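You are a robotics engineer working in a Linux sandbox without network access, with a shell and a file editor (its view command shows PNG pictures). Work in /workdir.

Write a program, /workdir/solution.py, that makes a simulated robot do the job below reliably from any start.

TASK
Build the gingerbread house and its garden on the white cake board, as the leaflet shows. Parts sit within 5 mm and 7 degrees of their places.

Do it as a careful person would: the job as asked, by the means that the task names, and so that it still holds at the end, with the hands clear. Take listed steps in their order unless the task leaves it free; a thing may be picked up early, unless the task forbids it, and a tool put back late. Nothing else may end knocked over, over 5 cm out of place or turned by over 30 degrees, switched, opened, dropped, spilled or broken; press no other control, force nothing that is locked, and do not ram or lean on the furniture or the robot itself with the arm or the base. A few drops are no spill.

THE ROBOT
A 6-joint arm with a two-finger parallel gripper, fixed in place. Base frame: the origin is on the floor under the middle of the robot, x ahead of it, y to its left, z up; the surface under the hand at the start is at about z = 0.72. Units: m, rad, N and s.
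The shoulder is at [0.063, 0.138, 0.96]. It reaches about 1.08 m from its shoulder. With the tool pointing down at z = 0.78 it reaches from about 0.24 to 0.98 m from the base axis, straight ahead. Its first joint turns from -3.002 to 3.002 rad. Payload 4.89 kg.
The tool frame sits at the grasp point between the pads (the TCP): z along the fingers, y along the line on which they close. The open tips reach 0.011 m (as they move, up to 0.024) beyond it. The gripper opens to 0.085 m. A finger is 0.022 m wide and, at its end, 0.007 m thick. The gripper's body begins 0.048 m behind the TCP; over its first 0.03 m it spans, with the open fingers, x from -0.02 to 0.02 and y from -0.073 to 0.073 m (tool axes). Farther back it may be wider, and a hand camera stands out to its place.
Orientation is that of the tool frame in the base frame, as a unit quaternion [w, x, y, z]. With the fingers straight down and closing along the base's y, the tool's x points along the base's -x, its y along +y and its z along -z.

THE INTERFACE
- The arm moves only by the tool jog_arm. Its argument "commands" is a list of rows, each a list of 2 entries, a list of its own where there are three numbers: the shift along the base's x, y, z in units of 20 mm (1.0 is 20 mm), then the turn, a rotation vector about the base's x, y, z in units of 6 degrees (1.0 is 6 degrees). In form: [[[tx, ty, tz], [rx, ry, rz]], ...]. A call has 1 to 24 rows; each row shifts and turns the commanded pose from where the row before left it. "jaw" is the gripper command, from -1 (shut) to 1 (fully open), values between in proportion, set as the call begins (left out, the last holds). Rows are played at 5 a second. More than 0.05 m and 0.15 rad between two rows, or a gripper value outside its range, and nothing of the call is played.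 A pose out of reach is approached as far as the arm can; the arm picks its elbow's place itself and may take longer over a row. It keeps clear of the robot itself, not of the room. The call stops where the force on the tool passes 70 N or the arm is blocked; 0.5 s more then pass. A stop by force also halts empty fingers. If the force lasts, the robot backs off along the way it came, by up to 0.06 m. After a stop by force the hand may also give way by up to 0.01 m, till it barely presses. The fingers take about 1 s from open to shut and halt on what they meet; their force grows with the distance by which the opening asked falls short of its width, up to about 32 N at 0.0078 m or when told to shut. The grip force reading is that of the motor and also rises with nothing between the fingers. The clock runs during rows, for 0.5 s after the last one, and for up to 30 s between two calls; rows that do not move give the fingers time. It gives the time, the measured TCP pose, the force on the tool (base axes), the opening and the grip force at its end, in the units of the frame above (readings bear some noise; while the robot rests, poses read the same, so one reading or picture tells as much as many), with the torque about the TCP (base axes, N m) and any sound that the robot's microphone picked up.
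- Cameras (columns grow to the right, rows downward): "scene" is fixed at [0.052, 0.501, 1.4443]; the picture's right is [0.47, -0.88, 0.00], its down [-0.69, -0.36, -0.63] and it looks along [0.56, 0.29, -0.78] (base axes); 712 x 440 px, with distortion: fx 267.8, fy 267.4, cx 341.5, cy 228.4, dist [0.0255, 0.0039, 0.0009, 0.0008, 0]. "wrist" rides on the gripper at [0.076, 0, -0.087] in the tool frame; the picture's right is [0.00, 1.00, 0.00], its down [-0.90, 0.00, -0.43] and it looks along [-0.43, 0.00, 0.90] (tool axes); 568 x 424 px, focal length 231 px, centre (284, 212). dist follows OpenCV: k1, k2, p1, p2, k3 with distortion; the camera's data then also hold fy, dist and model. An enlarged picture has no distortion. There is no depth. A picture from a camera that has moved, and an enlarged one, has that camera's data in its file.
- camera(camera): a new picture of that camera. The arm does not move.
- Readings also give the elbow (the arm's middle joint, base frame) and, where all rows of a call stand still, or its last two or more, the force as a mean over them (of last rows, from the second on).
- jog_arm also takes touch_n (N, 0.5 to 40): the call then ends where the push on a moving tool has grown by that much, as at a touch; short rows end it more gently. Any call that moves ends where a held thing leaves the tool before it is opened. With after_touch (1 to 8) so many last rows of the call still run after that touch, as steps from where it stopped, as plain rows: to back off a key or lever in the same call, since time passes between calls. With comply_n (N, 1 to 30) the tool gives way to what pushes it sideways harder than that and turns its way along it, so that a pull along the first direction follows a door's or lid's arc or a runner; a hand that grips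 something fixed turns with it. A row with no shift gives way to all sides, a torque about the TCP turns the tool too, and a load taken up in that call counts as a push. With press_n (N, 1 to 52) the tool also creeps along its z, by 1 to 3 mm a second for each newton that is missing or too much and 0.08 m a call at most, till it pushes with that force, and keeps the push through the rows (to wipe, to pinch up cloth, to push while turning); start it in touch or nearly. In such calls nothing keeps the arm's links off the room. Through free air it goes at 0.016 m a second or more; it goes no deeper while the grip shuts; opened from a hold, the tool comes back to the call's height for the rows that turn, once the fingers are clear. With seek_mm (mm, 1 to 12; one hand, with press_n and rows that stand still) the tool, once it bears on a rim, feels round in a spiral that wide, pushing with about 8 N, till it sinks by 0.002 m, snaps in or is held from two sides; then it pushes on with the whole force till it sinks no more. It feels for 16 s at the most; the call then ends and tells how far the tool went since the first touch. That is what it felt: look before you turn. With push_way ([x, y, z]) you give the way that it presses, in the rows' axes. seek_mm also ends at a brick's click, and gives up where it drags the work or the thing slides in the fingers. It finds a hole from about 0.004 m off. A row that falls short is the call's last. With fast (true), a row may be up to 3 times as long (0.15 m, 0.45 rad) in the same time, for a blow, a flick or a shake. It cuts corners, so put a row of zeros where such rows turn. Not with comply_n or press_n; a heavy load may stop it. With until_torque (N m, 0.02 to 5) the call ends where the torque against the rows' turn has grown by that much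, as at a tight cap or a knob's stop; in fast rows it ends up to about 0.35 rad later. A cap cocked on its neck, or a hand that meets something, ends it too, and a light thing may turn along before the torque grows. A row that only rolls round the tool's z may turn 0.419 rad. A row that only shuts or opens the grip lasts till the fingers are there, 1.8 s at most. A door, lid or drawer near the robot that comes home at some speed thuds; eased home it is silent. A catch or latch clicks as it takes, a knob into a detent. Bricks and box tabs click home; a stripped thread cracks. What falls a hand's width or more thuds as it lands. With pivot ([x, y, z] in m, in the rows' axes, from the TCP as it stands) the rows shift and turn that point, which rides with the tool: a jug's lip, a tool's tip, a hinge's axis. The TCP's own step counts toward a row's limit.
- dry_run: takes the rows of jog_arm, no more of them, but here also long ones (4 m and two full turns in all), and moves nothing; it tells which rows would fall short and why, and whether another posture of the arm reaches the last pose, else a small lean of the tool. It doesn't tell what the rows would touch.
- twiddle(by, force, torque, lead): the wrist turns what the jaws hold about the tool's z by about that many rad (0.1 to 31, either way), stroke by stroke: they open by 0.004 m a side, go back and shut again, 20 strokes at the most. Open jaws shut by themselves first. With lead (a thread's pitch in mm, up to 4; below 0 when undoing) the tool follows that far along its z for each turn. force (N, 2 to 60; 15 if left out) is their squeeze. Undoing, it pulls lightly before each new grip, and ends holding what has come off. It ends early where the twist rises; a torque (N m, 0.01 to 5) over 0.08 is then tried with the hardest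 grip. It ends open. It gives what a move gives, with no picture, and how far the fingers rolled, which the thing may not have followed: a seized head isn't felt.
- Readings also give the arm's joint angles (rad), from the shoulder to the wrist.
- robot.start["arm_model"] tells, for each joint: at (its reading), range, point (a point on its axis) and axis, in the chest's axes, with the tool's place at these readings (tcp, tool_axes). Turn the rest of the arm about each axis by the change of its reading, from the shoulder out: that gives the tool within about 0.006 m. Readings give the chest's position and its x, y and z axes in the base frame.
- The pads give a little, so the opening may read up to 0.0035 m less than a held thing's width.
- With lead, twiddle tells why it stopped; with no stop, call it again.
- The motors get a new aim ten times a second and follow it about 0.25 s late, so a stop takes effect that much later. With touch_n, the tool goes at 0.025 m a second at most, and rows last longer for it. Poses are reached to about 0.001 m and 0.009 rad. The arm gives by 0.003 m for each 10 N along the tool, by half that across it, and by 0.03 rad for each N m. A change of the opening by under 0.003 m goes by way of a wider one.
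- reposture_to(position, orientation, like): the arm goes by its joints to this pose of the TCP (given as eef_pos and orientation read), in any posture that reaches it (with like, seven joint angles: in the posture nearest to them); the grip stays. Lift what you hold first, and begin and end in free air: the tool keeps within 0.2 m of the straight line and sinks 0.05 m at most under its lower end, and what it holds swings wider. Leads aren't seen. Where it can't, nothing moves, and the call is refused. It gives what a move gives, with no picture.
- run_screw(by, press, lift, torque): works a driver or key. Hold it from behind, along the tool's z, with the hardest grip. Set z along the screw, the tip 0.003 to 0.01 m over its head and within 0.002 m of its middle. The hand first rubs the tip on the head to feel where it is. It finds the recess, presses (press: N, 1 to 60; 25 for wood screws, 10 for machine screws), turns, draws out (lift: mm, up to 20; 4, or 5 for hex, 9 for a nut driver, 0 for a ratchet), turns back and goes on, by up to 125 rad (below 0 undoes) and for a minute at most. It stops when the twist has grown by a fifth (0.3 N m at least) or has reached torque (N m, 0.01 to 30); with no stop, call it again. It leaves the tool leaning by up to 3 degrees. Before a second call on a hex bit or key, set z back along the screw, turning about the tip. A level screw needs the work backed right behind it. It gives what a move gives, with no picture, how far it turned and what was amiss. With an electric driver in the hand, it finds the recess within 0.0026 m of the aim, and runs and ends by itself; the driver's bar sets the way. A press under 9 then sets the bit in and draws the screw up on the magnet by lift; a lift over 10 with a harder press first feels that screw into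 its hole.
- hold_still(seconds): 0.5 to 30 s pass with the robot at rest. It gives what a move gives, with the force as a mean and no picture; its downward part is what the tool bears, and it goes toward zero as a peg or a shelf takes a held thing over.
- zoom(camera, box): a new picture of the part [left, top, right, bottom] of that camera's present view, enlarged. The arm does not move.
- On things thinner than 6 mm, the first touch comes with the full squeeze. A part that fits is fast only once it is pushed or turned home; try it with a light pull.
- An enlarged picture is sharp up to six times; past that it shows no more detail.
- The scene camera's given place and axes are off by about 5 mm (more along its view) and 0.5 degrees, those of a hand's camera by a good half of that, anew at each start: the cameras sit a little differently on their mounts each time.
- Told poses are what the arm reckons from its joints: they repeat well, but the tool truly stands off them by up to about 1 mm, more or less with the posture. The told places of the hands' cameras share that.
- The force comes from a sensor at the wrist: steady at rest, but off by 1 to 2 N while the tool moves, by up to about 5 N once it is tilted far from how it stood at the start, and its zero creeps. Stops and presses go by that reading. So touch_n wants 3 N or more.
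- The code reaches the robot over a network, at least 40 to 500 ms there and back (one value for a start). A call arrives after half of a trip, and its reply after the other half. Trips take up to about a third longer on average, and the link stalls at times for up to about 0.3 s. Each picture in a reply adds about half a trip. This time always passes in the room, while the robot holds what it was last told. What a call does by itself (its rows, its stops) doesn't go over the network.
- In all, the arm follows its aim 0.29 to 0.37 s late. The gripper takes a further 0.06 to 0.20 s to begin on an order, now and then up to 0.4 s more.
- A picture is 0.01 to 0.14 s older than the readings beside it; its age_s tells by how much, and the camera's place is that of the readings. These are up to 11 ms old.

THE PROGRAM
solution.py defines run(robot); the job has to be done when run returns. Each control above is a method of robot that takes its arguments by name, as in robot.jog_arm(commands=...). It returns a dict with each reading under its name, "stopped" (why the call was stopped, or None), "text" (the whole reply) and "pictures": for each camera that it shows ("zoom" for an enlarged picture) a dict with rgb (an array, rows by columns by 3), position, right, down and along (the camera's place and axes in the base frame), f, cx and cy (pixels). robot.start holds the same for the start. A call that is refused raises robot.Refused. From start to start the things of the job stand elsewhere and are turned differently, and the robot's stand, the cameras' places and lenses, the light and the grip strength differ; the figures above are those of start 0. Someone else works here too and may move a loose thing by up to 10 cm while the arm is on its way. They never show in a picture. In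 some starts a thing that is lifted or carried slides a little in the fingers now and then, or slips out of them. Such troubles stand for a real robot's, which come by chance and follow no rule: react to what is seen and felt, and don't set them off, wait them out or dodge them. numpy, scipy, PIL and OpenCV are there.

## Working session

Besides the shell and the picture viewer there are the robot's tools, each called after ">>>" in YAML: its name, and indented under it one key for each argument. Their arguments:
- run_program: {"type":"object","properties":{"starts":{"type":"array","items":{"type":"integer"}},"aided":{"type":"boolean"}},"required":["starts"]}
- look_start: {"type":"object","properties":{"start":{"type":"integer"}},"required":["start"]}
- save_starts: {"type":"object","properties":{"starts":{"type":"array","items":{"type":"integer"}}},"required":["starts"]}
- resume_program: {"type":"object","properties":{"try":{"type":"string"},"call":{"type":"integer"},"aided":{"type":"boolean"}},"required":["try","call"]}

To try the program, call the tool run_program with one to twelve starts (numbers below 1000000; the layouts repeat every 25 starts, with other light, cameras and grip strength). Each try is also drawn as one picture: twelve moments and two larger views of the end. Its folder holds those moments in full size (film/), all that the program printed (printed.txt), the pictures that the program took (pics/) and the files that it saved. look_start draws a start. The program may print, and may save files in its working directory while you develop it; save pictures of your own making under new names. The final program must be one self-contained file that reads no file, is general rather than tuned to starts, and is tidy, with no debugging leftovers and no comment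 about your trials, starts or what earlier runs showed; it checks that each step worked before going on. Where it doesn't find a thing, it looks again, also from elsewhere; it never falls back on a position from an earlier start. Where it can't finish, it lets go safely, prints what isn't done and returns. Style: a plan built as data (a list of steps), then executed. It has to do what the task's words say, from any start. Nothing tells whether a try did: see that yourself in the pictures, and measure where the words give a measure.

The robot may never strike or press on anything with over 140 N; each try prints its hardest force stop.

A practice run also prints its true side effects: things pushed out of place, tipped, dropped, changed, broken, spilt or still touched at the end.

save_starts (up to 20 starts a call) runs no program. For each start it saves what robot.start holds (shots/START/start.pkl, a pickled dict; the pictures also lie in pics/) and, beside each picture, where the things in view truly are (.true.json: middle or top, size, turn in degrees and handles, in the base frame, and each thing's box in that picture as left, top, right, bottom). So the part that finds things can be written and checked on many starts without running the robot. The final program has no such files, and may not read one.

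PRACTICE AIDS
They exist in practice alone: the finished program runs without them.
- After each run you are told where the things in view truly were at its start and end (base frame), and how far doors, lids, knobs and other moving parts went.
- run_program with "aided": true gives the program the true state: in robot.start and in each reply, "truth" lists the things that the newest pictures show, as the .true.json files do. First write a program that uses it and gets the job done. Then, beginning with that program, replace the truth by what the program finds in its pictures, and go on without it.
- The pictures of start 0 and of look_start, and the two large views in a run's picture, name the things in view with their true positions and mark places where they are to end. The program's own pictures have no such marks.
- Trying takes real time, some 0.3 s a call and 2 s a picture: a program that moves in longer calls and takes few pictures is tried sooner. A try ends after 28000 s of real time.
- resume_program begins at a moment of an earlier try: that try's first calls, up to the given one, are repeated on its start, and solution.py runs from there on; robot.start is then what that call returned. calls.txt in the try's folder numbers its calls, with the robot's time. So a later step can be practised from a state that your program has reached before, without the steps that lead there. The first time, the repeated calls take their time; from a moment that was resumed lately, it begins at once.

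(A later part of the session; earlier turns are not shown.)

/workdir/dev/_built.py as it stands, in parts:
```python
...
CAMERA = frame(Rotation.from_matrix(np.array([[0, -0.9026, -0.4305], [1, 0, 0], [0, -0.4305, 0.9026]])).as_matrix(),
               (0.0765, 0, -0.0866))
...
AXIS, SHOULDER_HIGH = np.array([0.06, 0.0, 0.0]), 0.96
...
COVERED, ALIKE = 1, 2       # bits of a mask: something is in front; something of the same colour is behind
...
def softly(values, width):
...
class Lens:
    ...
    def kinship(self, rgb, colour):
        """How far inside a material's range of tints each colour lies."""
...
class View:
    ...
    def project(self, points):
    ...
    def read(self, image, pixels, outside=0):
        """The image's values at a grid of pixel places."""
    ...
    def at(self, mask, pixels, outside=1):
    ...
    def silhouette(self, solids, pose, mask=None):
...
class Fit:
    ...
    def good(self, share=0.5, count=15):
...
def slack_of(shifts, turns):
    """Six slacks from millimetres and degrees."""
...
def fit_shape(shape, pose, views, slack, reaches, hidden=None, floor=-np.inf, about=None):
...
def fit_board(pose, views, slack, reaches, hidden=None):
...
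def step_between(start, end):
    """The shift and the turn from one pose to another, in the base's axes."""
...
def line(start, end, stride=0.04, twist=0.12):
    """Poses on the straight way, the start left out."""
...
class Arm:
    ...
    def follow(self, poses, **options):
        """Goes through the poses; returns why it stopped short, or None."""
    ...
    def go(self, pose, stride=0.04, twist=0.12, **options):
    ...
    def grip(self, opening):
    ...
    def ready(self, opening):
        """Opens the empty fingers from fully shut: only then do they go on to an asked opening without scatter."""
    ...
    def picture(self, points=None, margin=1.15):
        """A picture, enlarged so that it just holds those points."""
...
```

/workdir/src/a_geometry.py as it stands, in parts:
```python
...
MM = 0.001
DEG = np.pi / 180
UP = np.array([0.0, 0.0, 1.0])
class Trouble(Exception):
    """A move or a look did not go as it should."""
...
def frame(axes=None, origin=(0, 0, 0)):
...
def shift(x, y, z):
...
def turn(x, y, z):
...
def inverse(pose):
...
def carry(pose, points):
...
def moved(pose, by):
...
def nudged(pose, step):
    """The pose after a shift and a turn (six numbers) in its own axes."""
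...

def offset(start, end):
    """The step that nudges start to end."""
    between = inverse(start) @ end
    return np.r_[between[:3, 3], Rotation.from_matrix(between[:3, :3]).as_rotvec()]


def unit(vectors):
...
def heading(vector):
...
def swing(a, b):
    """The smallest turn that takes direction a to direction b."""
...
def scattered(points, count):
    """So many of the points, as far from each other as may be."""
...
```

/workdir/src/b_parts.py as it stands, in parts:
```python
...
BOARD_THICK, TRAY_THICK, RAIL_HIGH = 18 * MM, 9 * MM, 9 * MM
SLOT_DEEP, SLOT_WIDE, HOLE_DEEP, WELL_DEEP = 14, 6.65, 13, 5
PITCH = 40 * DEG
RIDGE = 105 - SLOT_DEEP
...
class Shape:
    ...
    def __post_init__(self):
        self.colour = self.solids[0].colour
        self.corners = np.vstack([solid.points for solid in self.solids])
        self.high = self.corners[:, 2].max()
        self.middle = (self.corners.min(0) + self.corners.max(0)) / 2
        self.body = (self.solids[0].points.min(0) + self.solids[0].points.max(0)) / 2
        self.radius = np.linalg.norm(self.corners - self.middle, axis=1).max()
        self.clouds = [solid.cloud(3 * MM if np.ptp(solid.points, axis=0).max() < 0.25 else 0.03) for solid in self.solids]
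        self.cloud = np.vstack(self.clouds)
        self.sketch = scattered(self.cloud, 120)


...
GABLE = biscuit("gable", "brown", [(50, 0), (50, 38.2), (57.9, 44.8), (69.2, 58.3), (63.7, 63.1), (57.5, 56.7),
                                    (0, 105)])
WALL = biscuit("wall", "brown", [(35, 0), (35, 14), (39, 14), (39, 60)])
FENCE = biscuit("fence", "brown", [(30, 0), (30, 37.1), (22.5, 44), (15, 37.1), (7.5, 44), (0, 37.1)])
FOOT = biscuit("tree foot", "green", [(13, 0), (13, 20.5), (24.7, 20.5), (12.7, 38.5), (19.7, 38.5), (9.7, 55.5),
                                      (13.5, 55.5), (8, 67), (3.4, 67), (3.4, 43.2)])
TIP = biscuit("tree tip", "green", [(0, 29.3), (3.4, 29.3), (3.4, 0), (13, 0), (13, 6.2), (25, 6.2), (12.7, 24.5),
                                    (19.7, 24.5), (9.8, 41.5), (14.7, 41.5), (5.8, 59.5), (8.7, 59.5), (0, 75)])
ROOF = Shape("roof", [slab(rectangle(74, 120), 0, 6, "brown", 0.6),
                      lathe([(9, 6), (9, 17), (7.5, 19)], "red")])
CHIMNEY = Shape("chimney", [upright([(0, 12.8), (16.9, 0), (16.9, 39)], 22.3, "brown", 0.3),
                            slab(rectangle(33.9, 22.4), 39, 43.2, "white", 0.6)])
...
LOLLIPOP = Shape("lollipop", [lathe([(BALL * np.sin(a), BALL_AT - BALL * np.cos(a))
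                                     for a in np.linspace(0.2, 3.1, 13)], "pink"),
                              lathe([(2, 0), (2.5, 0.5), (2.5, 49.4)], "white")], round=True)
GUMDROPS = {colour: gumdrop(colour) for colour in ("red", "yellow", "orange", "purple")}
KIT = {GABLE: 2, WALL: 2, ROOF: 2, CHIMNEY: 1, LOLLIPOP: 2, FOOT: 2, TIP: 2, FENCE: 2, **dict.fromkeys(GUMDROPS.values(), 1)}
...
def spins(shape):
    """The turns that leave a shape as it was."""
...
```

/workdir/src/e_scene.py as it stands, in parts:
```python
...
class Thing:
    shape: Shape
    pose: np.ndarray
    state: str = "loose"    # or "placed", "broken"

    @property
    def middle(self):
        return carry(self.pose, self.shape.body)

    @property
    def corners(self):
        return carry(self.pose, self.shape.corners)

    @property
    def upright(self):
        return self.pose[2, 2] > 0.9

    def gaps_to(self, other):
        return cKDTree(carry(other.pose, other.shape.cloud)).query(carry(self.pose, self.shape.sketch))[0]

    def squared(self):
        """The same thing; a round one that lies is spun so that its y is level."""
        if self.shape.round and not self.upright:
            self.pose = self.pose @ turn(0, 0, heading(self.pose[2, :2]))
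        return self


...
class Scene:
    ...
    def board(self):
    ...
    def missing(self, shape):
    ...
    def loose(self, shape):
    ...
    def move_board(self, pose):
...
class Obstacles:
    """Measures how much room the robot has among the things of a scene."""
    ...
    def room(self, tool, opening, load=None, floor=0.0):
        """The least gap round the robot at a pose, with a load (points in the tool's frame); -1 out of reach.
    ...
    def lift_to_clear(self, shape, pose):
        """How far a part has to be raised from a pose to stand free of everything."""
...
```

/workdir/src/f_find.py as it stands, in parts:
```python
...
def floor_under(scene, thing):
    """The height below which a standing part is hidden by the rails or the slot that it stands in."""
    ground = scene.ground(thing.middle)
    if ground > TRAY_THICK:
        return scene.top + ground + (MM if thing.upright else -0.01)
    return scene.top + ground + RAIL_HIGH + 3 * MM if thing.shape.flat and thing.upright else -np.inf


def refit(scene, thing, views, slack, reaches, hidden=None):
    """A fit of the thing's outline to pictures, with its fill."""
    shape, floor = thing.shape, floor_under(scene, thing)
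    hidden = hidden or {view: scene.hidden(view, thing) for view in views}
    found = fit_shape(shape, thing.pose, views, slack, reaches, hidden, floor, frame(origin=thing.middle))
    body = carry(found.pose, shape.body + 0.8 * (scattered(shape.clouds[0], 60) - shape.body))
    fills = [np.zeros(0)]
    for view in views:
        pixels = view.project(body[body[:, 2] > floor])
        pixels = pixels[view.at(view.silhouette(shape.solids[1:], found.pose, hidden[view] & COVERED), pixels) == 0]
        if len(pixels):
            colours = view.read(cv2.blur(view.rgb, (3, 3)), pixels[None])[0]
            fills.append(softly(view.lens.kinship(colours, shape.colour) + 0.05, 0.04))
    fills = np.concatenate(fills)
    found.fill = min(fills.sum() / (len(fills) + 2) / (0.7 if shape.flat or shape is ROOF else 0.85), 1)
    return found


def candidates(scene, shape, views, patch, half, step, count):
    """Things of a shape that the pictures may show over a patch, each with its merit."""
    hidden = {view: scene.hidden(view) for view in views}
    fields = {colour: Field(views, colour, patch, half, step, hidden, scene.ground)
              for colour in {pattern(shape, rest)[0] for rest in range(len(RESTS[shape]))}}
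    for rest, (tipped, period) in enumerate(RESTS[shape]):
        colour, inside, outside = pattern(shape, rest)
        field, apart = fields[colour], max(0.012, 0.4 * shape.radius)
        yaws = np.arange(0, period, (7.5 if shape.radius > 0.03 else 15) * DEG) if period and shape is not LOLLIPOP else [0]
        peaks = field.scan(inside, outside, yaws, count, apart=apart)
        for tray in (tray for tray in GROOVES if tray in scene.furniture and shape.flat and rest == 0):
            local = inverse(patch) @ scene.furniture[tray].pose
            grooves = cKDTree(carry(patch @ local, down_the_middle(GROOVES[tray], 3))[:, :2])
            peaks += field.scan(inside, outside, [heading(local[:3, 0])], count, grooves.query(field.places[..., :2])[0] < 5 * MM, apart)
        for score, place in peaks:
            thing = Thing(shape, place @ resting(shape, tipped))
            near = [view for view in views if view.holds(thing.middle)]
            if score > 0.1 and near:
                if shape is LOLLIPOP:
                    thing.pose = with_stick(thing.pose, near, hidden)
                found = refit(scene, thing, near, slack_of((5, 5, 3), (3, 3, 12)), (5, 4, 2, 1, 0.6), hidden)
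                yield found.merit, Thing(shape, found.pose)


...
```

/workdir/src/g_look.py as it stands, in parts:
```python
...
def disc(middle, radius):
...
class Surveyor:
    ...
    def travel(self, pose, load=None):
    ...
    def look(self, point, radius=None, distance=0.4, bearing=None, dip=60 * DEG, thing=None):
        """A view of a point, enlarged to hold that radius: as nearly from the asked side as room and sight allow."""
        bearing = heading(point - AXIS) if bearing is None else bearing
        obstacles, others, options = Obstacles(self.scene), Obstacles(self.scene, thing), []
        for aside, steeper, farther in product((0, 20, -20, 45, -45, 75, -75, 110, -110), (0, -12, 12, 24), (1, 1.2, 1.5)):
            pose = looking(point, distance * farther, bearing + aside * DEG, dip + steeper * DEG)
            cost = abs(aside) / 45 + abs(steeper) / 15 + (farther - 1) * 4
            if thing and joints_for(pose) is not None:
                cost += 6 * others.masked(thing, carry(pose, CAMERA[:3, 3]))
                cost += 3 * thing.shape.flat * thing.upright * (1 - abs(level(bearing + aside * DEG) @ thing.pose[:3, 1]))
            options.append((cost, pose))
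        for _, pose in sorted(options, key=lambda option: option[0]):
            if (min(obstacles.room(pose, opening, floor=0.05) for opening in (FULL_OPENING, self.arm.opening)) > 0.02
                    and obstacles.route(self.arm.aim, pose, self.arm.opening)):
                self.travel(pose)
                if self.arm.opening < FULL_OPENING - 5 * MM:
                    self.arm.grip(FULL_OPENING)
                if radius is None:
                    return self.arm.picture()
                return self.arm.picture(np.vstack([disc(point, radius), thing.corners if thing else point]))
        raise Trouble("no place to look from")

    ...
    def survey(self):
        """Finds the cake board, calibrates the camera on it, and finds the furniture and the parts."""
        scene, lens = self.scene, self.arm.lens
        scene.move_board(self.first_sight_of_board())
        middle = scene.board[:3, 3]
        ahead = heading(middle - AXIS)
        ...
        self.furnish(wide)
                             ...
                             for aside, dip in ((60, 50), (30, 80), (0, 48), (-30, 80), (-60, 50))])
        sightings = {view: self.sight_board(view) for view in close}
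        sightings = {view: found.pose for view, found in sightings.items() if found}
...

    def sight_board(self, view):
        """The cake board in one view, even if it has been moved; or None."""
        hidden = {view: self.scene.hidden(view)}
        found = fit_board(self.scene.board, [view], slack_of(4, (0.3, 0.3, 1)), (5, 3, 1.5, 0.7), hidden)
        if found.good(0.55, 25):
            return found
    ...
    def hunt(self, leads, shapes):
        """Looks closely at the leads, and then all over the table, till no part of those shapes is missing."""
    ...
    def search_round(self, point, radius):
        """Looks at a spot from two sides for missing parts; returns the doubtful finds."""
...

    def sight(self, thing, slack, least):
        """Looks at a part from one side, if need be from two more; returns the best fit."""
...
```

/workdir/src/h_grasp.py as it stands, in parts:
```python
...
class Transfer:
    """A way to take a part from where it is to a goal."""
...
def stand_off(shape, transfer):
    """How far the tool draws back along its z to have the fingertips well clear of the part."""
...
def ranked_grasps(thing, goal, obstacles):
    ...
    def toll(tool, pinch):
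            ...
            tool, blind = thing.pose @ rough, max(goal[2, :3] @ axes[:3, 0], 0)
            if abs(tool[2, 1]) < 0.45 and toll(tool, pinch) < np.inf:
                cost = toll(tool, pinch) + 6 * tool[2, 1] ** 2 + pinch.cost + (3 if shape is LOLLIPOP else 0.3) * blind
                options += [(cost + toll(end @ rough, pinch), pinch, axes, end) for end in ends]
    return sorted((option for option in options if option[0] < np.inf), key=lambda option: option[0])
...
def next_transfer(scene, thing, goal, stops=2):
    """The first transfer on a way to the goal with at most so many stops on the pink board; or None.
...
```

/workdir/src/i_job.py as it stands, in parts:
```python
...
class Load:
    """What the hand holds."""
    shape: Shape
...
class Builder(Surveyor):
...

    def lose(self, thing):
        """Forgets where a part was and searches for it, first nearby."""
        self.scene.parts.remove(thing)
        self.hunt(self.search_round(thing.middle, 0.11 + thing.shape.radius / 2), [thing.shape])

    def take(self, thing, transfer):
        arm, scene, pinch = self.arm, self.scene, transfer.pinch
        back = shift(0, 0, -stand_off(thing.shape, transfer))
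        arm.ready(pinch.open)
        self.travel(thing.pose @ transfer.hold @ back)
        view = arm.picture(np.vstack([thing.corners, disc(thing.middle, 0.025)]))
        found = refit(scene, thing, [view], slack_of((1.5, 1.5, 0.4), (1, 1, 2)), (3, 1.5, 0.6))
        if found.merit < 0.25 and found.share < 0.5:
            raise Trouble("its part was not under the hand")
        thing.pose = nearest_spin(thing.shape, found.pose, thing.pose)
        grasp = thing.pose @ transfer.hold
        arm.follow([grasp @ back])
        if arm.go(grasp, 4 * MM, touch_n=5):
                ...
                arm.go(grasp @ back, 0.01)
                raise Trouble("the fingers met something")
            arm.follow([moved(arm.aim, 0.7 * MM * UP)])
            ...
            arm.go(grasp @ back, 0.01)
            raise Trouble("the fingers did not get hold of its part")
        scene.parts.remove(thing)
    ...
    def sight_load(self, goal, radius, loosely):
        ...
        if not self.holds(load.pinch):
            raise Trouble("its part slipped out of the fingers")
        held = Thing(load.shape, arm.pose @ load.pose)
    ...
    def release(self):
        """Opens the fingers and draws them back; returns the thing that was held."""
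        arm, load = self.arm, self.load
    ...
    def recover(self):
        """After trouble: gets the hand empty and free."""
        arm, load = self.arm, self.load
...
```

```bash
cd /workdir; mkdir -p old; cp -r src old/src_023; rm src/i_job.py
cat > src/b_plan.py <<'E'


# ---------------------------------------------------------------- the plan

@dataclass(eq=False)
class Step:
    name: str
    shape: Shape
    place: np.ndarray       # the part's pose on the cake board, or on the part that it slides over
    socket: float = 0.0     # how far it sinks into a slot, hole or well
    needs: tuple = ()       # the steps whose parts it rests on
    over: str = None        # the step whose part it slides over


def seat(name, shape, x, y, socket, yaw=0):
    return Step(name, shape, shift(x * MM, y * MM, -socket * MM) @ turn(0, 0, yaw * DEG), socket * MM)


def roof(name, side):
    place = shift(0, 35 * MM, RIDGE * MM) @ turn(0, side * PITCH, 0) @ shift(side * 37.5 * MM, 0, 0)
    return Step(name, ROOF, place, needs=("back gable", "front gable"))


def tree_tip(name, foot):
    return Step(name, TIP, shift(0, 0, SLOT_DEEP * MM) @ turn(0, 0, np.pi / 2), 23 * MM, (foot,), foot)


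PLAN = [
    seat("back gable", GABLE, 0, 78, SLOT_DEEP),
    seat("front gable", GABLE, 0, -8, SLOT_DEEP),
    seat("left wall", WALL, -47, 35, SLOT_DEEP, 90),
    seat("right wall", WALL, 47, 35, SLOT_DEEP, 90),
    roof("left roof", -1),
    roof("right roof", 1),
    Step("chimney", CHIMNEY, shift(0, 35 * MM, 86.5 * MM), needs=("left roof", "right roof")),
    seat("left lollipop", LOLLIPOP, -112, 75, HOLE_DEEP),
    seat("right lollipop", LOLLIPOP, 112, 75, HOLE_DEEP),
    seat("left tree foot", FOOT, -106, -30, SLOT_DEEP),
    seat("right tree foot", FOOT, 106, -30, SLOT_DEEP),
    tree_tip("left tree tip", "left tree foot"),
    tree_tip("right tree tip", "right tree foot"),
    seat("red gumdrop", GUMDROPS["red"], -22, -50, WELL_DEEP),
    seat("yellow gumdrop", GUMDROPS["yellow"], 22, -50, WELL_DEEP),
    seat("orange gumdrop", GUMDROPS["orange"], -22, -88, WELL_DEEP),
    seat("purple gumdrop", GUMDROPS["purple"], 22, -88, WELL_DEEP),
    seat("left fence", FENCE, -85, -92, SLOT_DEEP),
    seat("right fence", FENCE, 85, -92, SLOT_DEEP),
]


def nearest_spin(shape, goal, pose):
    """The goal, spun to the likeness of it that is nearest to a pose."""
    if shape.round:
        return frame(swing(pose[:3, 2], goal[:3, 2])[:3, :3] @ pose[:3, :3], goal[:3, 3])
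    return min((goal @ spin for spin in spins(shape)), key=lambda spun: np.linalg.norm(offset(spun, pose)[3:]))


def error_of(shape, pose, goal):
    """How far a part's middle is from where it would be at the goal, and by what angle it is turned."""
    goal = nearest_spin(shape, goal, pose)
    distance = np.linalg.norm(carry(pose, shape.middle) - carry(goal, shape.middle))
    return distance, np.linalg.norm(offset(goal, pose)[3:])


def sits_right(shape, pose, goal):
    """Biscuits have to be home, as other parts rest on them; a lollipop leans in its hole."""
    distance, angle = error_of(shape, pose, goal)
    most_mm, most_degrees = (2.7, 3.2) if shape.flat else (6, 8) if shape is LOLLIPOP else (3.8, 6)
    return distance < most_mm * MM and angle < most_degrees * DEG
E
cat > src/i_hand.py <<'E'


# ---------------------------------------------------------------- taking and setting down

ALONG, ACROSS, BOTH = np.array([1, 0]), np.array([0, 1]), np.array([1, 1])      # level ways, as the pads lie
FEELERS = np.array([(1, 0), (-1, 0), (0, 1), (0, -1), (2, 0), (-2, 0), (1, 1), (-1, -1), (1, -1), (-1, 1),
                    (0, 2), (0, -2)])


@dataclass
class Load:
    """What the hand holds."""
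    shape: Shape
    pinch: Pinch
    pose: np.ndarray        # in the tool's frame
    source: np.ndarray      # where it was taken from
    grasp: np.ndarray       # the tool's pose there

    @property
    def points(self):
        return carry(self.pose, self.shape.sketch)


def free_ways(shape, height):
    """The ways in which a part that has landed so high may be off; a tree tip has two ledges that tell."""
    if shape is TIP and 0.015 < height < 0.04:
        return ALONG if height > 26.5 * MM else ACROSS
    return BOTH


class Handler(Surveyor):
    """Takes parts and sets them down."""

    def __init__(self, robot):
        super().__init__(robot)
        self.load = None

    @property
    def held(self):
        return Thing(self.load.shape, self.arm.pose @ self.load.pose)

    @property
    def ways(self):
        """The level directions along the pads, towards the camera, and across them."""
        across = unit(self.arm.aim[:3, 1] * (1, 1, 0))
        return np.array([np.cross(UP, across), across])

    def tool_for(self, pose):
        return pose @ inverse(self.load.pose)

    def holds(self, pinch):
        return self.arm.squeeze > 1.2 and self.arm.opening > pinch.width - 3.5 * MM

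    def take(self, thing, transfer):
        arm, scene, pinch = self.arm, self.scene, transfer.pinch
        back = shift(0, 0, -stand_off(thing.shape, transfer))
        arm.ready(pinch.open)
        self.travel(thing.pose @ transfer.hold @ back)
        view = arm.picture(np.vstack([thing.corners, disc(thing.middle, 0.025)]))
        turns = (2, 0.2, 2) if thing.standing else (1, 1, 2)
        found = refit(scene, thing, [view], slack_of((1.5, 2, 0.4), turns), (4, 3, 1.5, 0.6))
        if found.merit < 0.25 and found.share < 0.5:
            raise Trouble("its part was not under the hand")
        thing.pose = nearest_spin(thing.shape, found.pose, thing.pose)
        grasp = thing.pose @ transfer.hold
        arm.follow([grasp @ back])
        if arm.go(grasp, 4 * MM, touch_n=5):
            if np.linalg.norm(step_between(arm.pose, grasp)[:3]) > 2.5 * MM:
                arm.go(grasp @ back, 0.01)
                raise Trouble("the fingers met something")
            arm.follow([moved(arm.aim, 0.7 * MM * UP)])
        arm.grip(pinch.shut)
        if arm.crash or not self.holds(pinch) or arm.opening > pinch.width + 3 * MM:
            thing.state = "broken" if arm.crash else "loose"
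            arm.grip(pinch.open)
            arm.go(grasp @ back, 0.01)
            raise Trouble("the fingers did not get hold of its part")
        hold = nudged(transfer.hold, offset(grasp, arm.pose) * (1, 0, 1, 0, 1, 0))      # the pads centre the part
        scene.parts.remove(thing)
        self.load = Load(thing.shape, pinch, inverse(hold), thing.pose, arm.pose)
        lift = Obstacles(scene).lift_to_clear(thing.shape, thing.pose)
        if arm.go(moved(arm.aim, (lift + 0.012) * UP), 5 * MM):
            raise Trouble(arm.stopped)

    def sight_load(self, goal, radius, doubt):
        """A picture of the load and of so much round its goal; mends the load's pose in the hand.

        The doubt is "fresh" after the grasp, "bumped" after a touch, or "slight".
        """
        arm, load = self.arm, self.load
        if not self.holds(load.pinch):
            raise Trouble("its part slipped out of the fingers")
        view = arm.picture(np.vstack([self.held.corners, disc(goal[:3, 3], radius)]), 1.05)
        found = fit_held(self.scene, self.held, load.pinch, view, doubt)
        if found.good(0.35, 8):
            load.pose = inverse(arm.pose) @ found.pose
        return view

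    def hidden(self, view, but=None):
        """The scene's mask, with the load."""
        mask = self.scene.hidden(view, but)
        if self.load:
            outline = view.silhouette(self.load.shape.solids, view.tool @ self.load.pose)
            mask |= cv2.dilate(outline, np.ones((7, 7), np.uint8))
        return {view: mask}

    def vantage(self, pose):
        """A shift from a pose of the load that bares what is under it to the camera, if there is room for one."""
        tool, obstacles = self.tool_for(pose), Obstacles(self.scene)
        along, across = unit(tool[:3, :2].T * (1, 1, 0))
        for by in (toward * along + aside * across for toward in (0.012, 0) for aside in (0.013, -0.013)):
            if obstacles.room(moved(tool, by), self.arm.opening, self.load.points) > 3.5 * MM:
                return by
        return np.zeros(3)

    def lower(self, pose, stride=1.2 * MM, touch_n=3):
        """Moves the load gently to a pose and rests there; returns whether it touched something on the way."""
        tool = self.tool_for(pose)
        stopped = self.arm.follow(line(self.arm.aim, tool, stride, 0.02) + [tool] * 2, touch_n=touch_n)
        if not self.holds(self.load.pinch):
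            raise Trouble("its part slipped out of the fingers")
        return bool(stopped)

    def steer(self, pose, ways, point=(0, 0, 0)):
        """Brings the load to a pose, and a point of it exactly so in those ways; returns False at a touch.

        The joints stick on small moves, so each correction comes with a run-up.
        """
        if self.lower(pose, 4 * MM, 4):
            return False
        arm, axes = self.arm, np.vstack([self.ways * ways[:, None], UP])
        for _ in range(4):
            miss = axes @ (carry(pose, point) - carry(self.held.pose, point))
            if (abs(miss) < np.array([0.3, 0.3, 0.7]) * MM).all():
                break
            mended = moved(arm.aim, 0.8 * miss @ axes)
            arm.follow([moved(mended, 3 * MM * axes.sum(0))] + [mended] * 3)
            arm.aim = self.tool_for(pose)
        return True

    def height_over(self, goal):
        return self.held.pose[2, 3] - goal[2, 3]

    def tuck_in(self, goal, lift):
        """Leads a long biscuit into its slot: one corner first, slid to the slot's end, and then the other."""
        arm, half, obstacles = self.arm, self.load.shape.half_base, Obstacles(self.scene)

        def corner(end, along, height, tilt):
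            raised = goal @ shift(end * along * MM, 0, (SLOT_DEEP + height) * MM)
            return pivoted(raised, (end * half, 0, 0), turn(0, end * tilt * DEG, 0))

        end = max((1, -1), key=lambda end: obstacles.room(self.tool_for(corner(end, 1.2, -2, 3)), arm.opening))
        if lift > 2 * SLOT_DEEP * MM:       # a wall has to pass between the gables first
            if not self.steer(moved(goal, (lift + MM) * UP), BOTH) or self.lower(corner(end, 0, 4, 0), 1.7 * MM):
                return False
        if not self.steer(corner(end, -1.2, 2, 3), ACROSS, (end * half, 0, 0)):
            return False
        free = arm.force[2]
        if self.lower(corner(end, -1.2, -2, 3), 0.8 * MM) or arm.force[2] > free + 1.2:
            return False
        way = [arm.aim] + [self.tool_for(corner(end, *stage))
                           for stage in ((1.2, -2, 3), (1.2, -2, 0), (1.2, -4, 0), (0, -4, 0))]
        arm.follow([pose for a, b in zip(way, way[1:]) for pose in line(a, b, MM, 0.012)] + way[-1:] * 2)
        return arm.force[2] < free + 4 and self.lower(moved(goal, -3 * MM * UP)) and self.height_over(goal) < 3 * MM

    def feel_in(self, goal, lift, socket):
        """Lowers the load to its goal; where it lands on a rim, it is raised, set a little aside and tried again."""
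        shape = self.load.shape
        spots, ways, hover, ledge = [np.zeros(3)], BOTH, lift + MM, np.inf
        while spots:
            spot = spots.pop(0)
            if not self.steer(moved(goal, spot + hover * UP), ways * bool(socket)):
                return False
            touched = self.lower(moved(goal, spot - 5 * MM * UP))
            height = self.height_over(goal)
            if height < np.clip(socket / 2, 3 * MM, 6 * MM):
                return touched or not socket
            if height < ledge - 3 * MM and socket:
                ways, stride = free_ways(shape, height), (0.75 if shape.flat else 1.3) * MM
                spots = [spot + stride * feeler @ self.ways for feeler in FEELERS if (feeler * ways == feeler).all()]
                if shape is LOLLIPOP and abs(height - socket) < 5 * MM:
                    self.slide_along_sight(height - socket)
                    spots.insert(0, spot)
                ledge = self.height_over(goal)
            hover = ledge + 2.5 * MM
            self.arm.go(moved(self.arm.aim, 2.5 * MM * UP))
        return False

    def slide_along_sight(self, lower):
        """The load's foot was felt to be so much lower than thought: it is farther along the camera's line of sight."""
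        pose = self.held.pose
        sight = pose[:3, 3] - carry(self.arm.pose, CAMERA[:3, 3])
        self.load.pose = inverse(self.arm.pose) @ moved(pose, sight * lower / -sight[2])

    def release(self):
        """Opens the fingers and draws them back; returns the thing that was held."""
        arm, load, thing = self.arm, self.load, self.held
        self.scene.parts.append(thing)
        self.load = None
        arm.grip(load.pinch.open)
        back = stand_off(load.shape, Transfer(load.pinch, inverse(load.pose), thing.pose, 0))
        arm.go(arm.aim @ shift(0, 0, -back), 8 * MM)
        return thing

    def put_back(self):
        """Sets the load down where it was taken, with the hand as it stood then."""
        load = self.load
        pose = load.grasp @ load.pose
        if load.shape is not LOLLIPOP:
            lowest = [carry(each, load.shape.corners)[:, 2].min() for each in (load.source, pose)]
            pose = moved(pose, (lowest[0] - lowest[1]) * UP)
        lift = Obstacles(self.scene).lift_to_clear(load.shape, pose)
        self.travel(self.tool_for(moved(pose, (lift + 0.018) * UP)), load.points)
        if not self.feel_in(pose, lift + 3 * MM, RAIL_HIGH * Thing(load.shape, load.source).standing):
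            self.lower(moved(self.held.pose, -0.03 * UP))
        self.release().pose = load.source

    def recover(self):
        """After trouble: gets the hand empty and free."""
        arm = self.arm
        if self.load and not arm.follow([arm.aim]) and self.holds(self.load.pinch):
            with suppress(Trouble):
                self.put_back()
        if self.load and self.holds(self.load.pinch):
            with suppress(Trouble):
                self.lower(moved(self.held.pose, -0.3 * UP), 3 * MM)
        if self.load:
            self.lose(self.release())
E
cat > src/j_job.py <<'E'


# ---------------------------------------------------------------- the job

SECOND_TRIES = np.array([(0, 0), (0, 0), (0.8, 0.7), (-0.8, -0.7), (0.8, -0.7), (-0.8, 0.7)]) * MM


class Builder(Handler):
    """Carries out the steps."""

    def __init__(self, robot):
        super().__init__(robot)
        self.done = {}

    def goal_of(self, step):
        return (self.done[step.over].pose if step.over else self.scene.board) @ step.place

    def build(self, step):
        """Gets a part into the step's place; returns None, or why it could not."""
        why = "its part did not come to sit right"
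        if not all(name in self.done for name in step.needs):
            return "what it rests on is not there"
        for _ in range(7):
            try:
                if self.attempt(step):
                    return None
            except (Trouble, self.arm.robot.Refused) as trouble:
                why = str(trouble)
                with suppress(Trouble, self.arm.robot.Refused):
                    self.recover()
        return why

    def attempt(self, step):
        """Takes a part to the step's place, or to a stop on the way there; returns whether the step is done."""
        thing, transfer = self.choose(step)
        final = error_of(step.shape, transfer.goal, self.goal_of(step))[0] < MM
        self.take(thing, transfer)
        if final:
            return self.check(step, self.insert(step, transfer.goal))
        self.park(transfer.goal)
        return False

    def choose(self, step):
        """A loose part for the step, freshly seen, and the way to take it."""
        scene, goal = self.scene, self.goal_of(step)
        if not scene.loose(step.shape) and scene.missing(step.shape):
            self.hunt([], [step.shape])
        for thing in sorted(scene.loose(step.shape), key=lambda part: (
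                np.linalg.norm(part.middle - goal[:3, 3]) > 0.1, np.linalg.norm(part.middle - AXIS))):
            found, _ = self.sight(thing, slack_of((4, 4, 1), (0.7, 0.7, 5) if thing.standing else 5), 0.6)
            if found.merit < 0.5:
                self.lose(thing)
                raise Trouble("its part was not where it had been")
            thing.pose = found.pose
            transfer = next_transfer(scene, thing.squared(), goal)
            if transfer:
                return thing, transfer
        raise Trouble("no part for it can be found and reached")

    def squared_to(self, goal):
        """The goal as spun to suit the load, if the hand has room there."""
        goal = nearest_spin(self.load.shape, goal, self.held.pose)
        if Obstacles(self.scene).room(self.tool_for(goal), self.load.pinch.open) < -2 * MM:
            raise Trouble("its part sat askew in the fingers")
        return goal

    def park(self, goal):
        """Sets the load down on the pink board."""
        load = self.load
        lift = Obstacles(self.scene).lift_to_clear(load.shape, goal)
        self.travel(self.tool_for(moved(goal, (lift + 0.018) * UP)), load.points)
        self.sight_load(goal, 0.05, "fresh")
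        if not self.feel_in(self.squared_to(goal), lift + 3 * MM, 0.0):
            raise Trouble("its part could not be set down on the way")
        self.release()

    def insert(self, step, planned):
        """Brings the load into the step's place and lets go of it; returns the thing."""
        arm, load, long = self.arm, self.load, step.shape in (GABLE, WALL, FENCE)
        lift = Obstacles(self.scene).lift_to_clear(load.shape, planned)
        aside = self.vantage(moved(planned, (lift + 4 * MM) * UP)) if load.shape.flat else np.zeros(3)
        self.travel(self.tool_for(moved(planned, aside + (lift + 0.018) * UP)), load.points)
        goal = self.sight_goal(step, 0.09, "fresh")
        for count, nudge in enumerate(SECOND_TRIES if long else SECOND_TRIES[:2]):
            self.lower(moved(goal, aside + (lift + (4 if step.socket else 12) * MM) * UP), 4 * MM, 4)
            if step.socket or count:
                goal = self.sight_goal(step, 0.05, "bumped" if count else "slight")
            if (self.tuck_in(moved(goal, nudge @ self.ways), lift) if long
                    else self.feel_in(goal, lift + 2 * MM * (not step.socket), step.socket)):
                return self.release()
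            arm.go(moved(arm.aim, (lift + 8 * MM - self.height_over(goal)) * UP), 4 * MM)
        raise Trouble("its part would not go into its place")

    def sight_goal(self, step, radius, doubt):
        """Looks at the load and at its place in one picture, so that the camera's errors cancel; returns the goal."""
        view = self.sight_load(self.goal_of(step), radius, doubt)
        if not self.track_board(view, doubt != "slight"):
            view = self.arm.picture()
            found = self.sight_board(view, self.hidden(view))
            if found is None:
                raise Trouble("the cake board was not where it had been")
            far = np.linalg.norm(step_between(self.scene.board, found.pose) / slack_of(8, 3)) > 1
            self.scene.move_board(found.pose)
            if far:
                raise Trouble("the cake board had been moved")
            view = self.sight_load(self.goal_of(step), radius, "slight")
            self.track_board(view, True)
        if step.over:
            foot = self.done[step.over]
            slack = slack_of((0.8, 0.8, 0.3), (0.2, 0.2, 1))
            found = refit(self.scene, foot, [view], slack, (2, 1, 0.4), self.hidden(view, foot))
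            foot.pose = found.pose if found.good(0.5, 12) else foot.pose
        return self.squared_to(self.goal_of(step))

    def track_board(self, view, loosely):
        """Mends the cake board's pose from a view; returns False if it plainly is not where it was."""
        slack = slack_of((2, 2, 0.6), (0.1, 0.1, 0.7)) if loosely else slack_of((0.8, 0.8, 0.3), (0.1, 0.1, 0.3))
        found = fit_board(self.scene.board, [view], slack, (3, 1.5, 0.6) if loosely else (1.5, 0.6), self.hidden(view))
        if found.good(0.6, 8):
            self.scene.move_board(found.pose)
        return found.sought < 30 or found.share > 0.6

    def check(self, step, thing):
        """Looks whether a part sits in the step's place, and notes it."""
        thing.pose, thing.state = nearest_spin(step.shape, self.goal_of(step), thing.pose), "placed"
        found, view = self.sight(thing, slack_of((1.5, 1, 1.5), (0.7, 2, 1.5)) if thing.standing else slack_of(2, 3), 0.6)
        self.track_board(view, True)
        if sits_right(step.shape, found.pose, self.goal_of(step)) if found.merit > 0.42 else found.fill > 0.85:
            self.done[step.name] = thing
            return True
        thing.state = "loose"
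        self.done.pop(step.name, None)
        if found.merit > 0.42:
            thing.pose = found.pose
        else:
            self.lose(thing)
        return False


def run(robot):
    builder = Builder(robot)
    try:
        builder.survey()
    except Trouble as trouble:
        print(f"Nothing is built: {trouble}.")
        return
    faults = {step: builder.build(step) for step in PLAN}
    for step, why in faults.items():
        if why:
            print(f"Not done: {step.name} ({why}).")
    if not any(faults.values()):
        print("The house and its garden are built.")
E
python3 - <<'E'
import re
def sub(path,a,b,n=1):
    s=open(path).read(); assert s.count(a)>=1,(path,a); open(path,'w').write(s.replace(a,b) if n==0 else s.replace(a,b,n))
sub('src/a_geometry.py','''def offset(start, end):''','''def pivoted(pose, point, rotation):
    """The pose after a turn in its own axes, about a point of its own."""
    return pose @ shift(*point) @ rotation @ inverse(shift(*point))


def offset(start, end):''')
sub('src/b_parts.py','''        self.middle = (self''','''        self.half_base = self.corners[self.corners[:, 2] < self.corners[:, 2].min() + MM, 0].max()
        self.middle = (self''')
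sub('src/e_scene.py','''    def gaps_to(self''','''    @property
    def standing(self):
        """Whether it is a biscuit on its edge."""
        return self.shape.flat and self.upright

    def gaps_to(self''')
sub('src/f_find.py','if thing.shape.flat and thing.upright else','if thing.standing else')
s=open('src/f_find.py').read()
a=s.index('def refit('); b=s.index('def candidates(')
s=s[:a]+'''def fill_of(shape, pose, views, hidden, floor):
    """How much of a shape's body shows in its colour at a pose, from 0 to 1."""
    body = carry(pose, shape.body + 0.8 * (shape.flesh - shape.body))
    fills = [np.zeros(0)]
    for view in views:
        pixels = view.project(body[body[:, 2] > floor])
        pixels = pixels[view.at(view.silhouette(shape.solids[1:], pose, hidden[view] & COVERED), pixels) == 0]
        if len(pixels):
            colours = view.read(cv2.blur(view.rgb, (3, 3)), pixels[None])[0]
            fills.append(softly(view.lens.kinship(colours, shape.colour) + 0.05, 0.04))
    fills = np.concatenate(fills)
    return min(fills.sum() / (len(fills) + 2) / (0.7 if shape.flat or shape is ROOF else 0.85), 1)


def refit(scene, thing, views, slack, reaches, hidden=None, guesses=()):
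    """The best fit of a thing's outline to pictures, begun at its pose and at the guesses.

    The slack of an upright thing goes by its own axes.
    """
    shape, floor = thing.shape, floor_under(scene, thing)
    hidden = hidden or {view: scene.hidden(view, thing) for view in views}
    about = frame(thing.pose[:3, :3] if thing.upright else None, thing.middle)
    starts = [(thing.pose, reaches[-2:])] * bool(len(guesses)) + [(pose, reaches) for pose in (thing.pose, *guesses)]
    fits = [fit_shape(shape, pose, views, slack, each, hidden, floor, about) for pose, each in starts]
    for found in fits:
        found.fill = fill_of(shape, found.pose, views, hidden, floor)
    return max(fits, key=lambda found: found.merit + 0.01 * found.fill)


def end_for_end(thing):
    """The pose in which a chimney or a gumdrop would fill the same room the other way round."""
    if thing.shape is CHIMNEY or thing.shape in GUMDROPS.values():
        return [pivoted(thing.pose, thing.shape.middle, turn(0, np.pi, 0))]
    return []


def other_poses(thing):
    """Poses that a thing may have come to, and to which a fit from its own would not find the way."""
    pose, half = thing.pose, thing.shape.half_base
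    if thing.standing and thing.state == "placed":
        return ([pivoted(pose, (end * half, 0, 0), turn(0, end * rise * MM / (2 * half), 0))
                 for end in (-1, 1) for rise in (7, 14)] + [moved(pose, rise * MM * UP) for rise in (7, 14, 26)])
    if thing.standing:
        return [pose @ turn(lean * DEG, 0, 0) for lean in (-9, 9)]
    return end_for_end(thing)


def fit_held(scene, thing, pinch, view, doubt):
    """A fit of the thing in the fingers. Seen on edge, a biscuit's turn between the pads is told badly from a shift."""
    shape, hidden, play = thing.shape, {view: scene.hidden(view, thing)}, pinch.play
    about = frame(view.tool[:3, :3], carry(thing.pose, pinch.spots.mean(0)))

    def fitted(shifts, turns, reaches, turned=np.eye(4)):
        start = about @ turned @ inverse(about) @ thing.pose
        return fit_shape(shape, start, [view], slack_of(shifts, turns), reaches, hidden, about=about)

    if doubt == "slight":
        return fitted((0.7, 0.4, 0.3), (0.1, 0.1, 0.4) if shape.flat else (play / 2, 1, play / 2), (2, 1, 0.4))
    if shape is LOLLIPOP:
        aside = unit(np.cross([0, 1, 0], about[:3, :3].T @ thing.pose[:3, 2]))
        fits = [fitted((1, 0.6, 1), play, (5, 3, 1.5, 0.5), turn(0, pitch * DEG, 0) @ turn(*aside * yaw * DEG))
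                for pitch in (0, -10, 10, -22, 22, -36, 36) for yaw in (0, -12, 12)]
        return max(fits, key=lambda found: 2 * found.count - found.sought + 3 * (found is fits[0]))
    if shape.flat:
        shifts, turns = ((2, 1, 0.4), (0.15, 0.15, 1)) if doubt == "fresh" else ((0.4, 0.5, 0.5), (0.15, 2.5, 0.5))
        found = fitted(shifts, turns, (4, 2, 1, 0.4))
        if found.good(0.6, 8) and np.linalg.norm(found.pose[:3, 3] - thing.pose[:3, 3]) < 3 * MM:
            return found
    return fitted((2, 0.6, 2), (play, 4, play), (8, 6, 4, 2, 1, 0.4))


'''+s[b:]
s=s.replace('''                found = refit(scene, thing, near, slack_of((5, 5, 3), (3, 3, 12)), (5, 4, 2, 1, 0.6), hidden)
''','''                slack = slack_of((5, 5, 3), (1, 1, 12) if thing.standing else (3, 3, 12))
                found = refit(scene, thing, near, slack, (5, 4, 2, 1, 0.6), hidden, end_for_end(thing) * bool(rest))
''')
open('src/f_find.py','w').write(s)
sub('src/b_parts.py','''        self.sketch = scattered(self.cloud, 120)''','''        self.sketch, self.flesh = scattered(self.cloud, 120), scattered(self.clouds[0], 60)''')
sub('src/g_look.py','3 * thing.shape.flat * thing.upright *','3 * thing.standing *')
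sub('src/g_look.py','''        sightings = {view: self.sight_board(view) for view in close}''','''        sightings = {view: self.sight_board(view, {view: scene.hidden(view)}) for view in close}''')
sub('src/g_look.py','''    def sight_board(self, view):
        """The cake board in one view, even if it has been moved; or None."""
        hidden = {view: self.scene.hidden(view)}
''','''    def sight_board(self, view, hidden):
        """The cake board in one view, even if it has been moved; or None."""
''')
s=open('src/g_look.py').read()
a=s.index('    def sight(self, thing')
s=s[:a]+'''    def lose(self, thing):
        """Forgets where a part was and searches for it, first nearby."""
        self.scene.parts.remove(thing)
        self.hunt(self.search_round(thing.middle, 0.11 + thing.shape.radius / 2), [thing.shape])

    def sight(self, thing, slack, least):
        """Looks at a part from one side, if need be from two more; returns the best fit and its view."""
        ahead, sightings = heading(thing.middle - AXIS), []
        for aside, dip in ((0, 50), (55, 62), (-55, 62)):
            view = self.look(thing.middle, thing.shape.radius + 0.035, 0.19 + thing.shape.radius / 2,
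                             ahead + aside * DEG, dip * DEG, thing)
            found = refit(self.scene, thing, [view], slack, (5, 3, 1.5, 0.6), guesses=other_poses(thing))
            sightings.append((found, view))
            if found.merit > least or found.sought > 20 and found.fill < 0.3:
                break
        return max(sightings, key=lambda sighting: sighting[0].merit + 0.1 * sighting[0].fill)
'''
open('src/g_look.py','w').write(s)
sub('src/h_grasp.py','''            if abs(tool[2, 1]) < 0.45 and toll(tool, pinch) < np.inf:
                cost = toll(tool, pinch) + 6 * tool[2, 1] ** 2 + pinch.cost + (3 if shape is LOLLIPOP else 0.3) * blind
''','''            if shape is LOLLIPOP and goal[2, 2] > 0.9 and blind > 0.1:      # the ball would hide the stick
                continue
            if abs(tool[2, 1]) < 0.45 and toll(tool, pinch) < np.inf:
                cost = toll(tool, pinch) + 6 * tool[2, 1] ** 2 + pinch.cost + 0.3 * blind
''')
E
cd dev; python3 -c "
from lib import *
print([(s.name,round(s.half_base*1e3,1)) for s in KIT])"; cat t21.py t19.py t8.py
```

```text
[('gable', np.float64(50.0)), ('wall', np.float64(35.0)), ('roof', np.float64(37.0)), ('chimney', np.float64(16.9)), ('lollipop', np.float64(2.5)), ('tree foot', np.float64(13.0)), ('tree tip', np.float64(13.0)), ('fence', np.float64(30.0)), ('red gumdrop', np.float64(7.8)), ('yellow gumdrop', np.float64(7.8)), ('orange gumdrop', np.float64(7.8)), ('purple gumdrop', np.float64(7.8))]
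from ev import *
E=events(sys.argv[1]); e=[e for e in E if e['kind']=='noplan'][0]; sc=scene_of(e)
th=next(t for t in sc.parts if np.allclose(t.pose,e['prior'])); goal=e['goal']
mat=sc.furniture[MAT].pose
print('on mat',show(inverse(mat)@th.pose),'ball',carry(inverse(mat),th.middle)*1e3, 'wall',sc.wall is not None and carry(inverse(sc.wall),th.middle))
for t in sc.parts:
    if t is not th and th.gaps_to(t).min()<0.05: print(t.shape.name,th.gaps_to(t).min())
ob=Obstacles(sc,th); print('leaflet gap',slab_gaps(sc.furniture[LEAFLET],th.middle),'gap',ob.gaps(carry(th.pose,th.shape.cloud)).min())
pinch=PINCHES[th.shape][0]; out=[]
for axes in pinch.axes:
    rough=frame(axes[:3,:3],pinch.spots.mean(0)-tip_reach(pinch.width)*axes[:3,2]); tool=th.pose@rough
    if abs(tool[2,1])<0.45 and strain(tool)<np.inf:
        hold,c=pads_on(pinch,axes,(th.pose,),ob); out.append((round(c,2),round(ob.room(th.pose@hold,pinch.open)*1e3,1),round(angle_between(tool[:3,2],-UP)/DEG),round(tool[2,1],2)))
print(sorted(out)[:20],len(out))
for d in sorted(glob.glob('/workdir/runs/023_*'))[:3]:
    r=[]
    for e in events(d):
        if e['kind']=='load':
            v=view_of(d,e['views'][0][0],lens_of(e)); r.append(step_between(e['aim'],v.tool)/slack_of(1,1))
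        if len(r)>7: break
    print(np.round(r,2).tolist())
"""re-run the logged refits with the present code"""
from ev import *
r=sys.argv[1]; E=events(r); lo,hi=int(sys.argv[2]),int(sys.argv[3]); 
for e in E:
    if e['kind']=='refit' and lo<=e['views'][0][0]<=hi:
        sc=scene_of(e); c,op=e['views'][0]; v=view_of(r,c,lens_of(e),op); th=next(t for t in sc.parts if np.allclose(t.pose,e['prior']))
        t=time.time(); f=refit(sc,th,[v],e['slack'],e['reaches'])
        print(c,e['name'],th.state,'merit %.2f fill %.2f n %d/%d'%(f.merit,f.fill,f.count,f.sought),((carry(f.pose,th.shape.body)-th.middle)*1e3).round(1),np.degrees(step_between(th.pose,f.pose)[3:]).round(1),'%.2fs'%(time.time()-t))
from t7 import *
from t4 import draw,COUNTS
def prepare(s,verbose=True):
    V,lens,b=loadviews(s); t0=time.time()
    b=fit_board(b,V['wide'],slack_of(5,(1,1,3)),(3,1.5,1)).pose
    fits={v:fit_board(b,[v],slack_of(4,(0.5,0.5,1)),(5,3,1.5,0.7)) for v in V['cal']}
    B=calibrate(lens,{v:f.pose for v,f in fits.items()})
    sc=Scene(); sc.furniture[BOARD]=Thing(BOARD,B); sc.top=B[2,3]-BOARD_THICK; lens.white=white_of(B,V['wide']); sc.clutter=0
    W=V['wide']
    hid={v:v.silhouette(BOARD.solids,B,v.hand.copy()) for v in W}
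    t=find_leaflet(sc,W)
    if t:
        sc.furniture[LEAFLET]=t
        for v in W: v.silhouette(LEAFLET.solids,t.pose,hid[v])
    out=[s]
    for sh in (MAT,RACK):
        t=find_tray(sh,sc,W,hid); out+=[sh.name,t and show(t.pose)[1][2]]
        if t:
            sc.furniture[sh]=t
            for v in W: v.silhouette(sh.solids,t.pose,hid[v])
    sc.wall=find_wall(sc,W,hid)
    patch=patch_at(B[:3,3],sc.top)@turn(0,0,-45*DEG)@shift(0.05,0.07,0)
    leads=search(sc,V['zoom'],patch,(.6,.36),3*MM,0.5)
    out+=['missing',[sh.name for sh in KIT if sc.missing(sh)],np.round(leads[:4],2).tolist()]
    if verbose: print(*out,round(time.time()-t0,1))
    return sc,V
if __name__=='__main__':
    ims=[]
    for s in map(int,sys.argv[1:]):
        sc,V=prepare(s); pickle.dump(([(t.shape.name,t.pose) for t in list(sc.furniture.values())+sc.parts],sc.wall,sc.top),open(f'/workdir/dev/scene{s}.pkl','wb'))
        ims+=[draw(sc,V['wide'][1],2)[100:560,:1060]]
    vis.mosaic(ims,'pics/m.png',2,True,scale=0.7)
```

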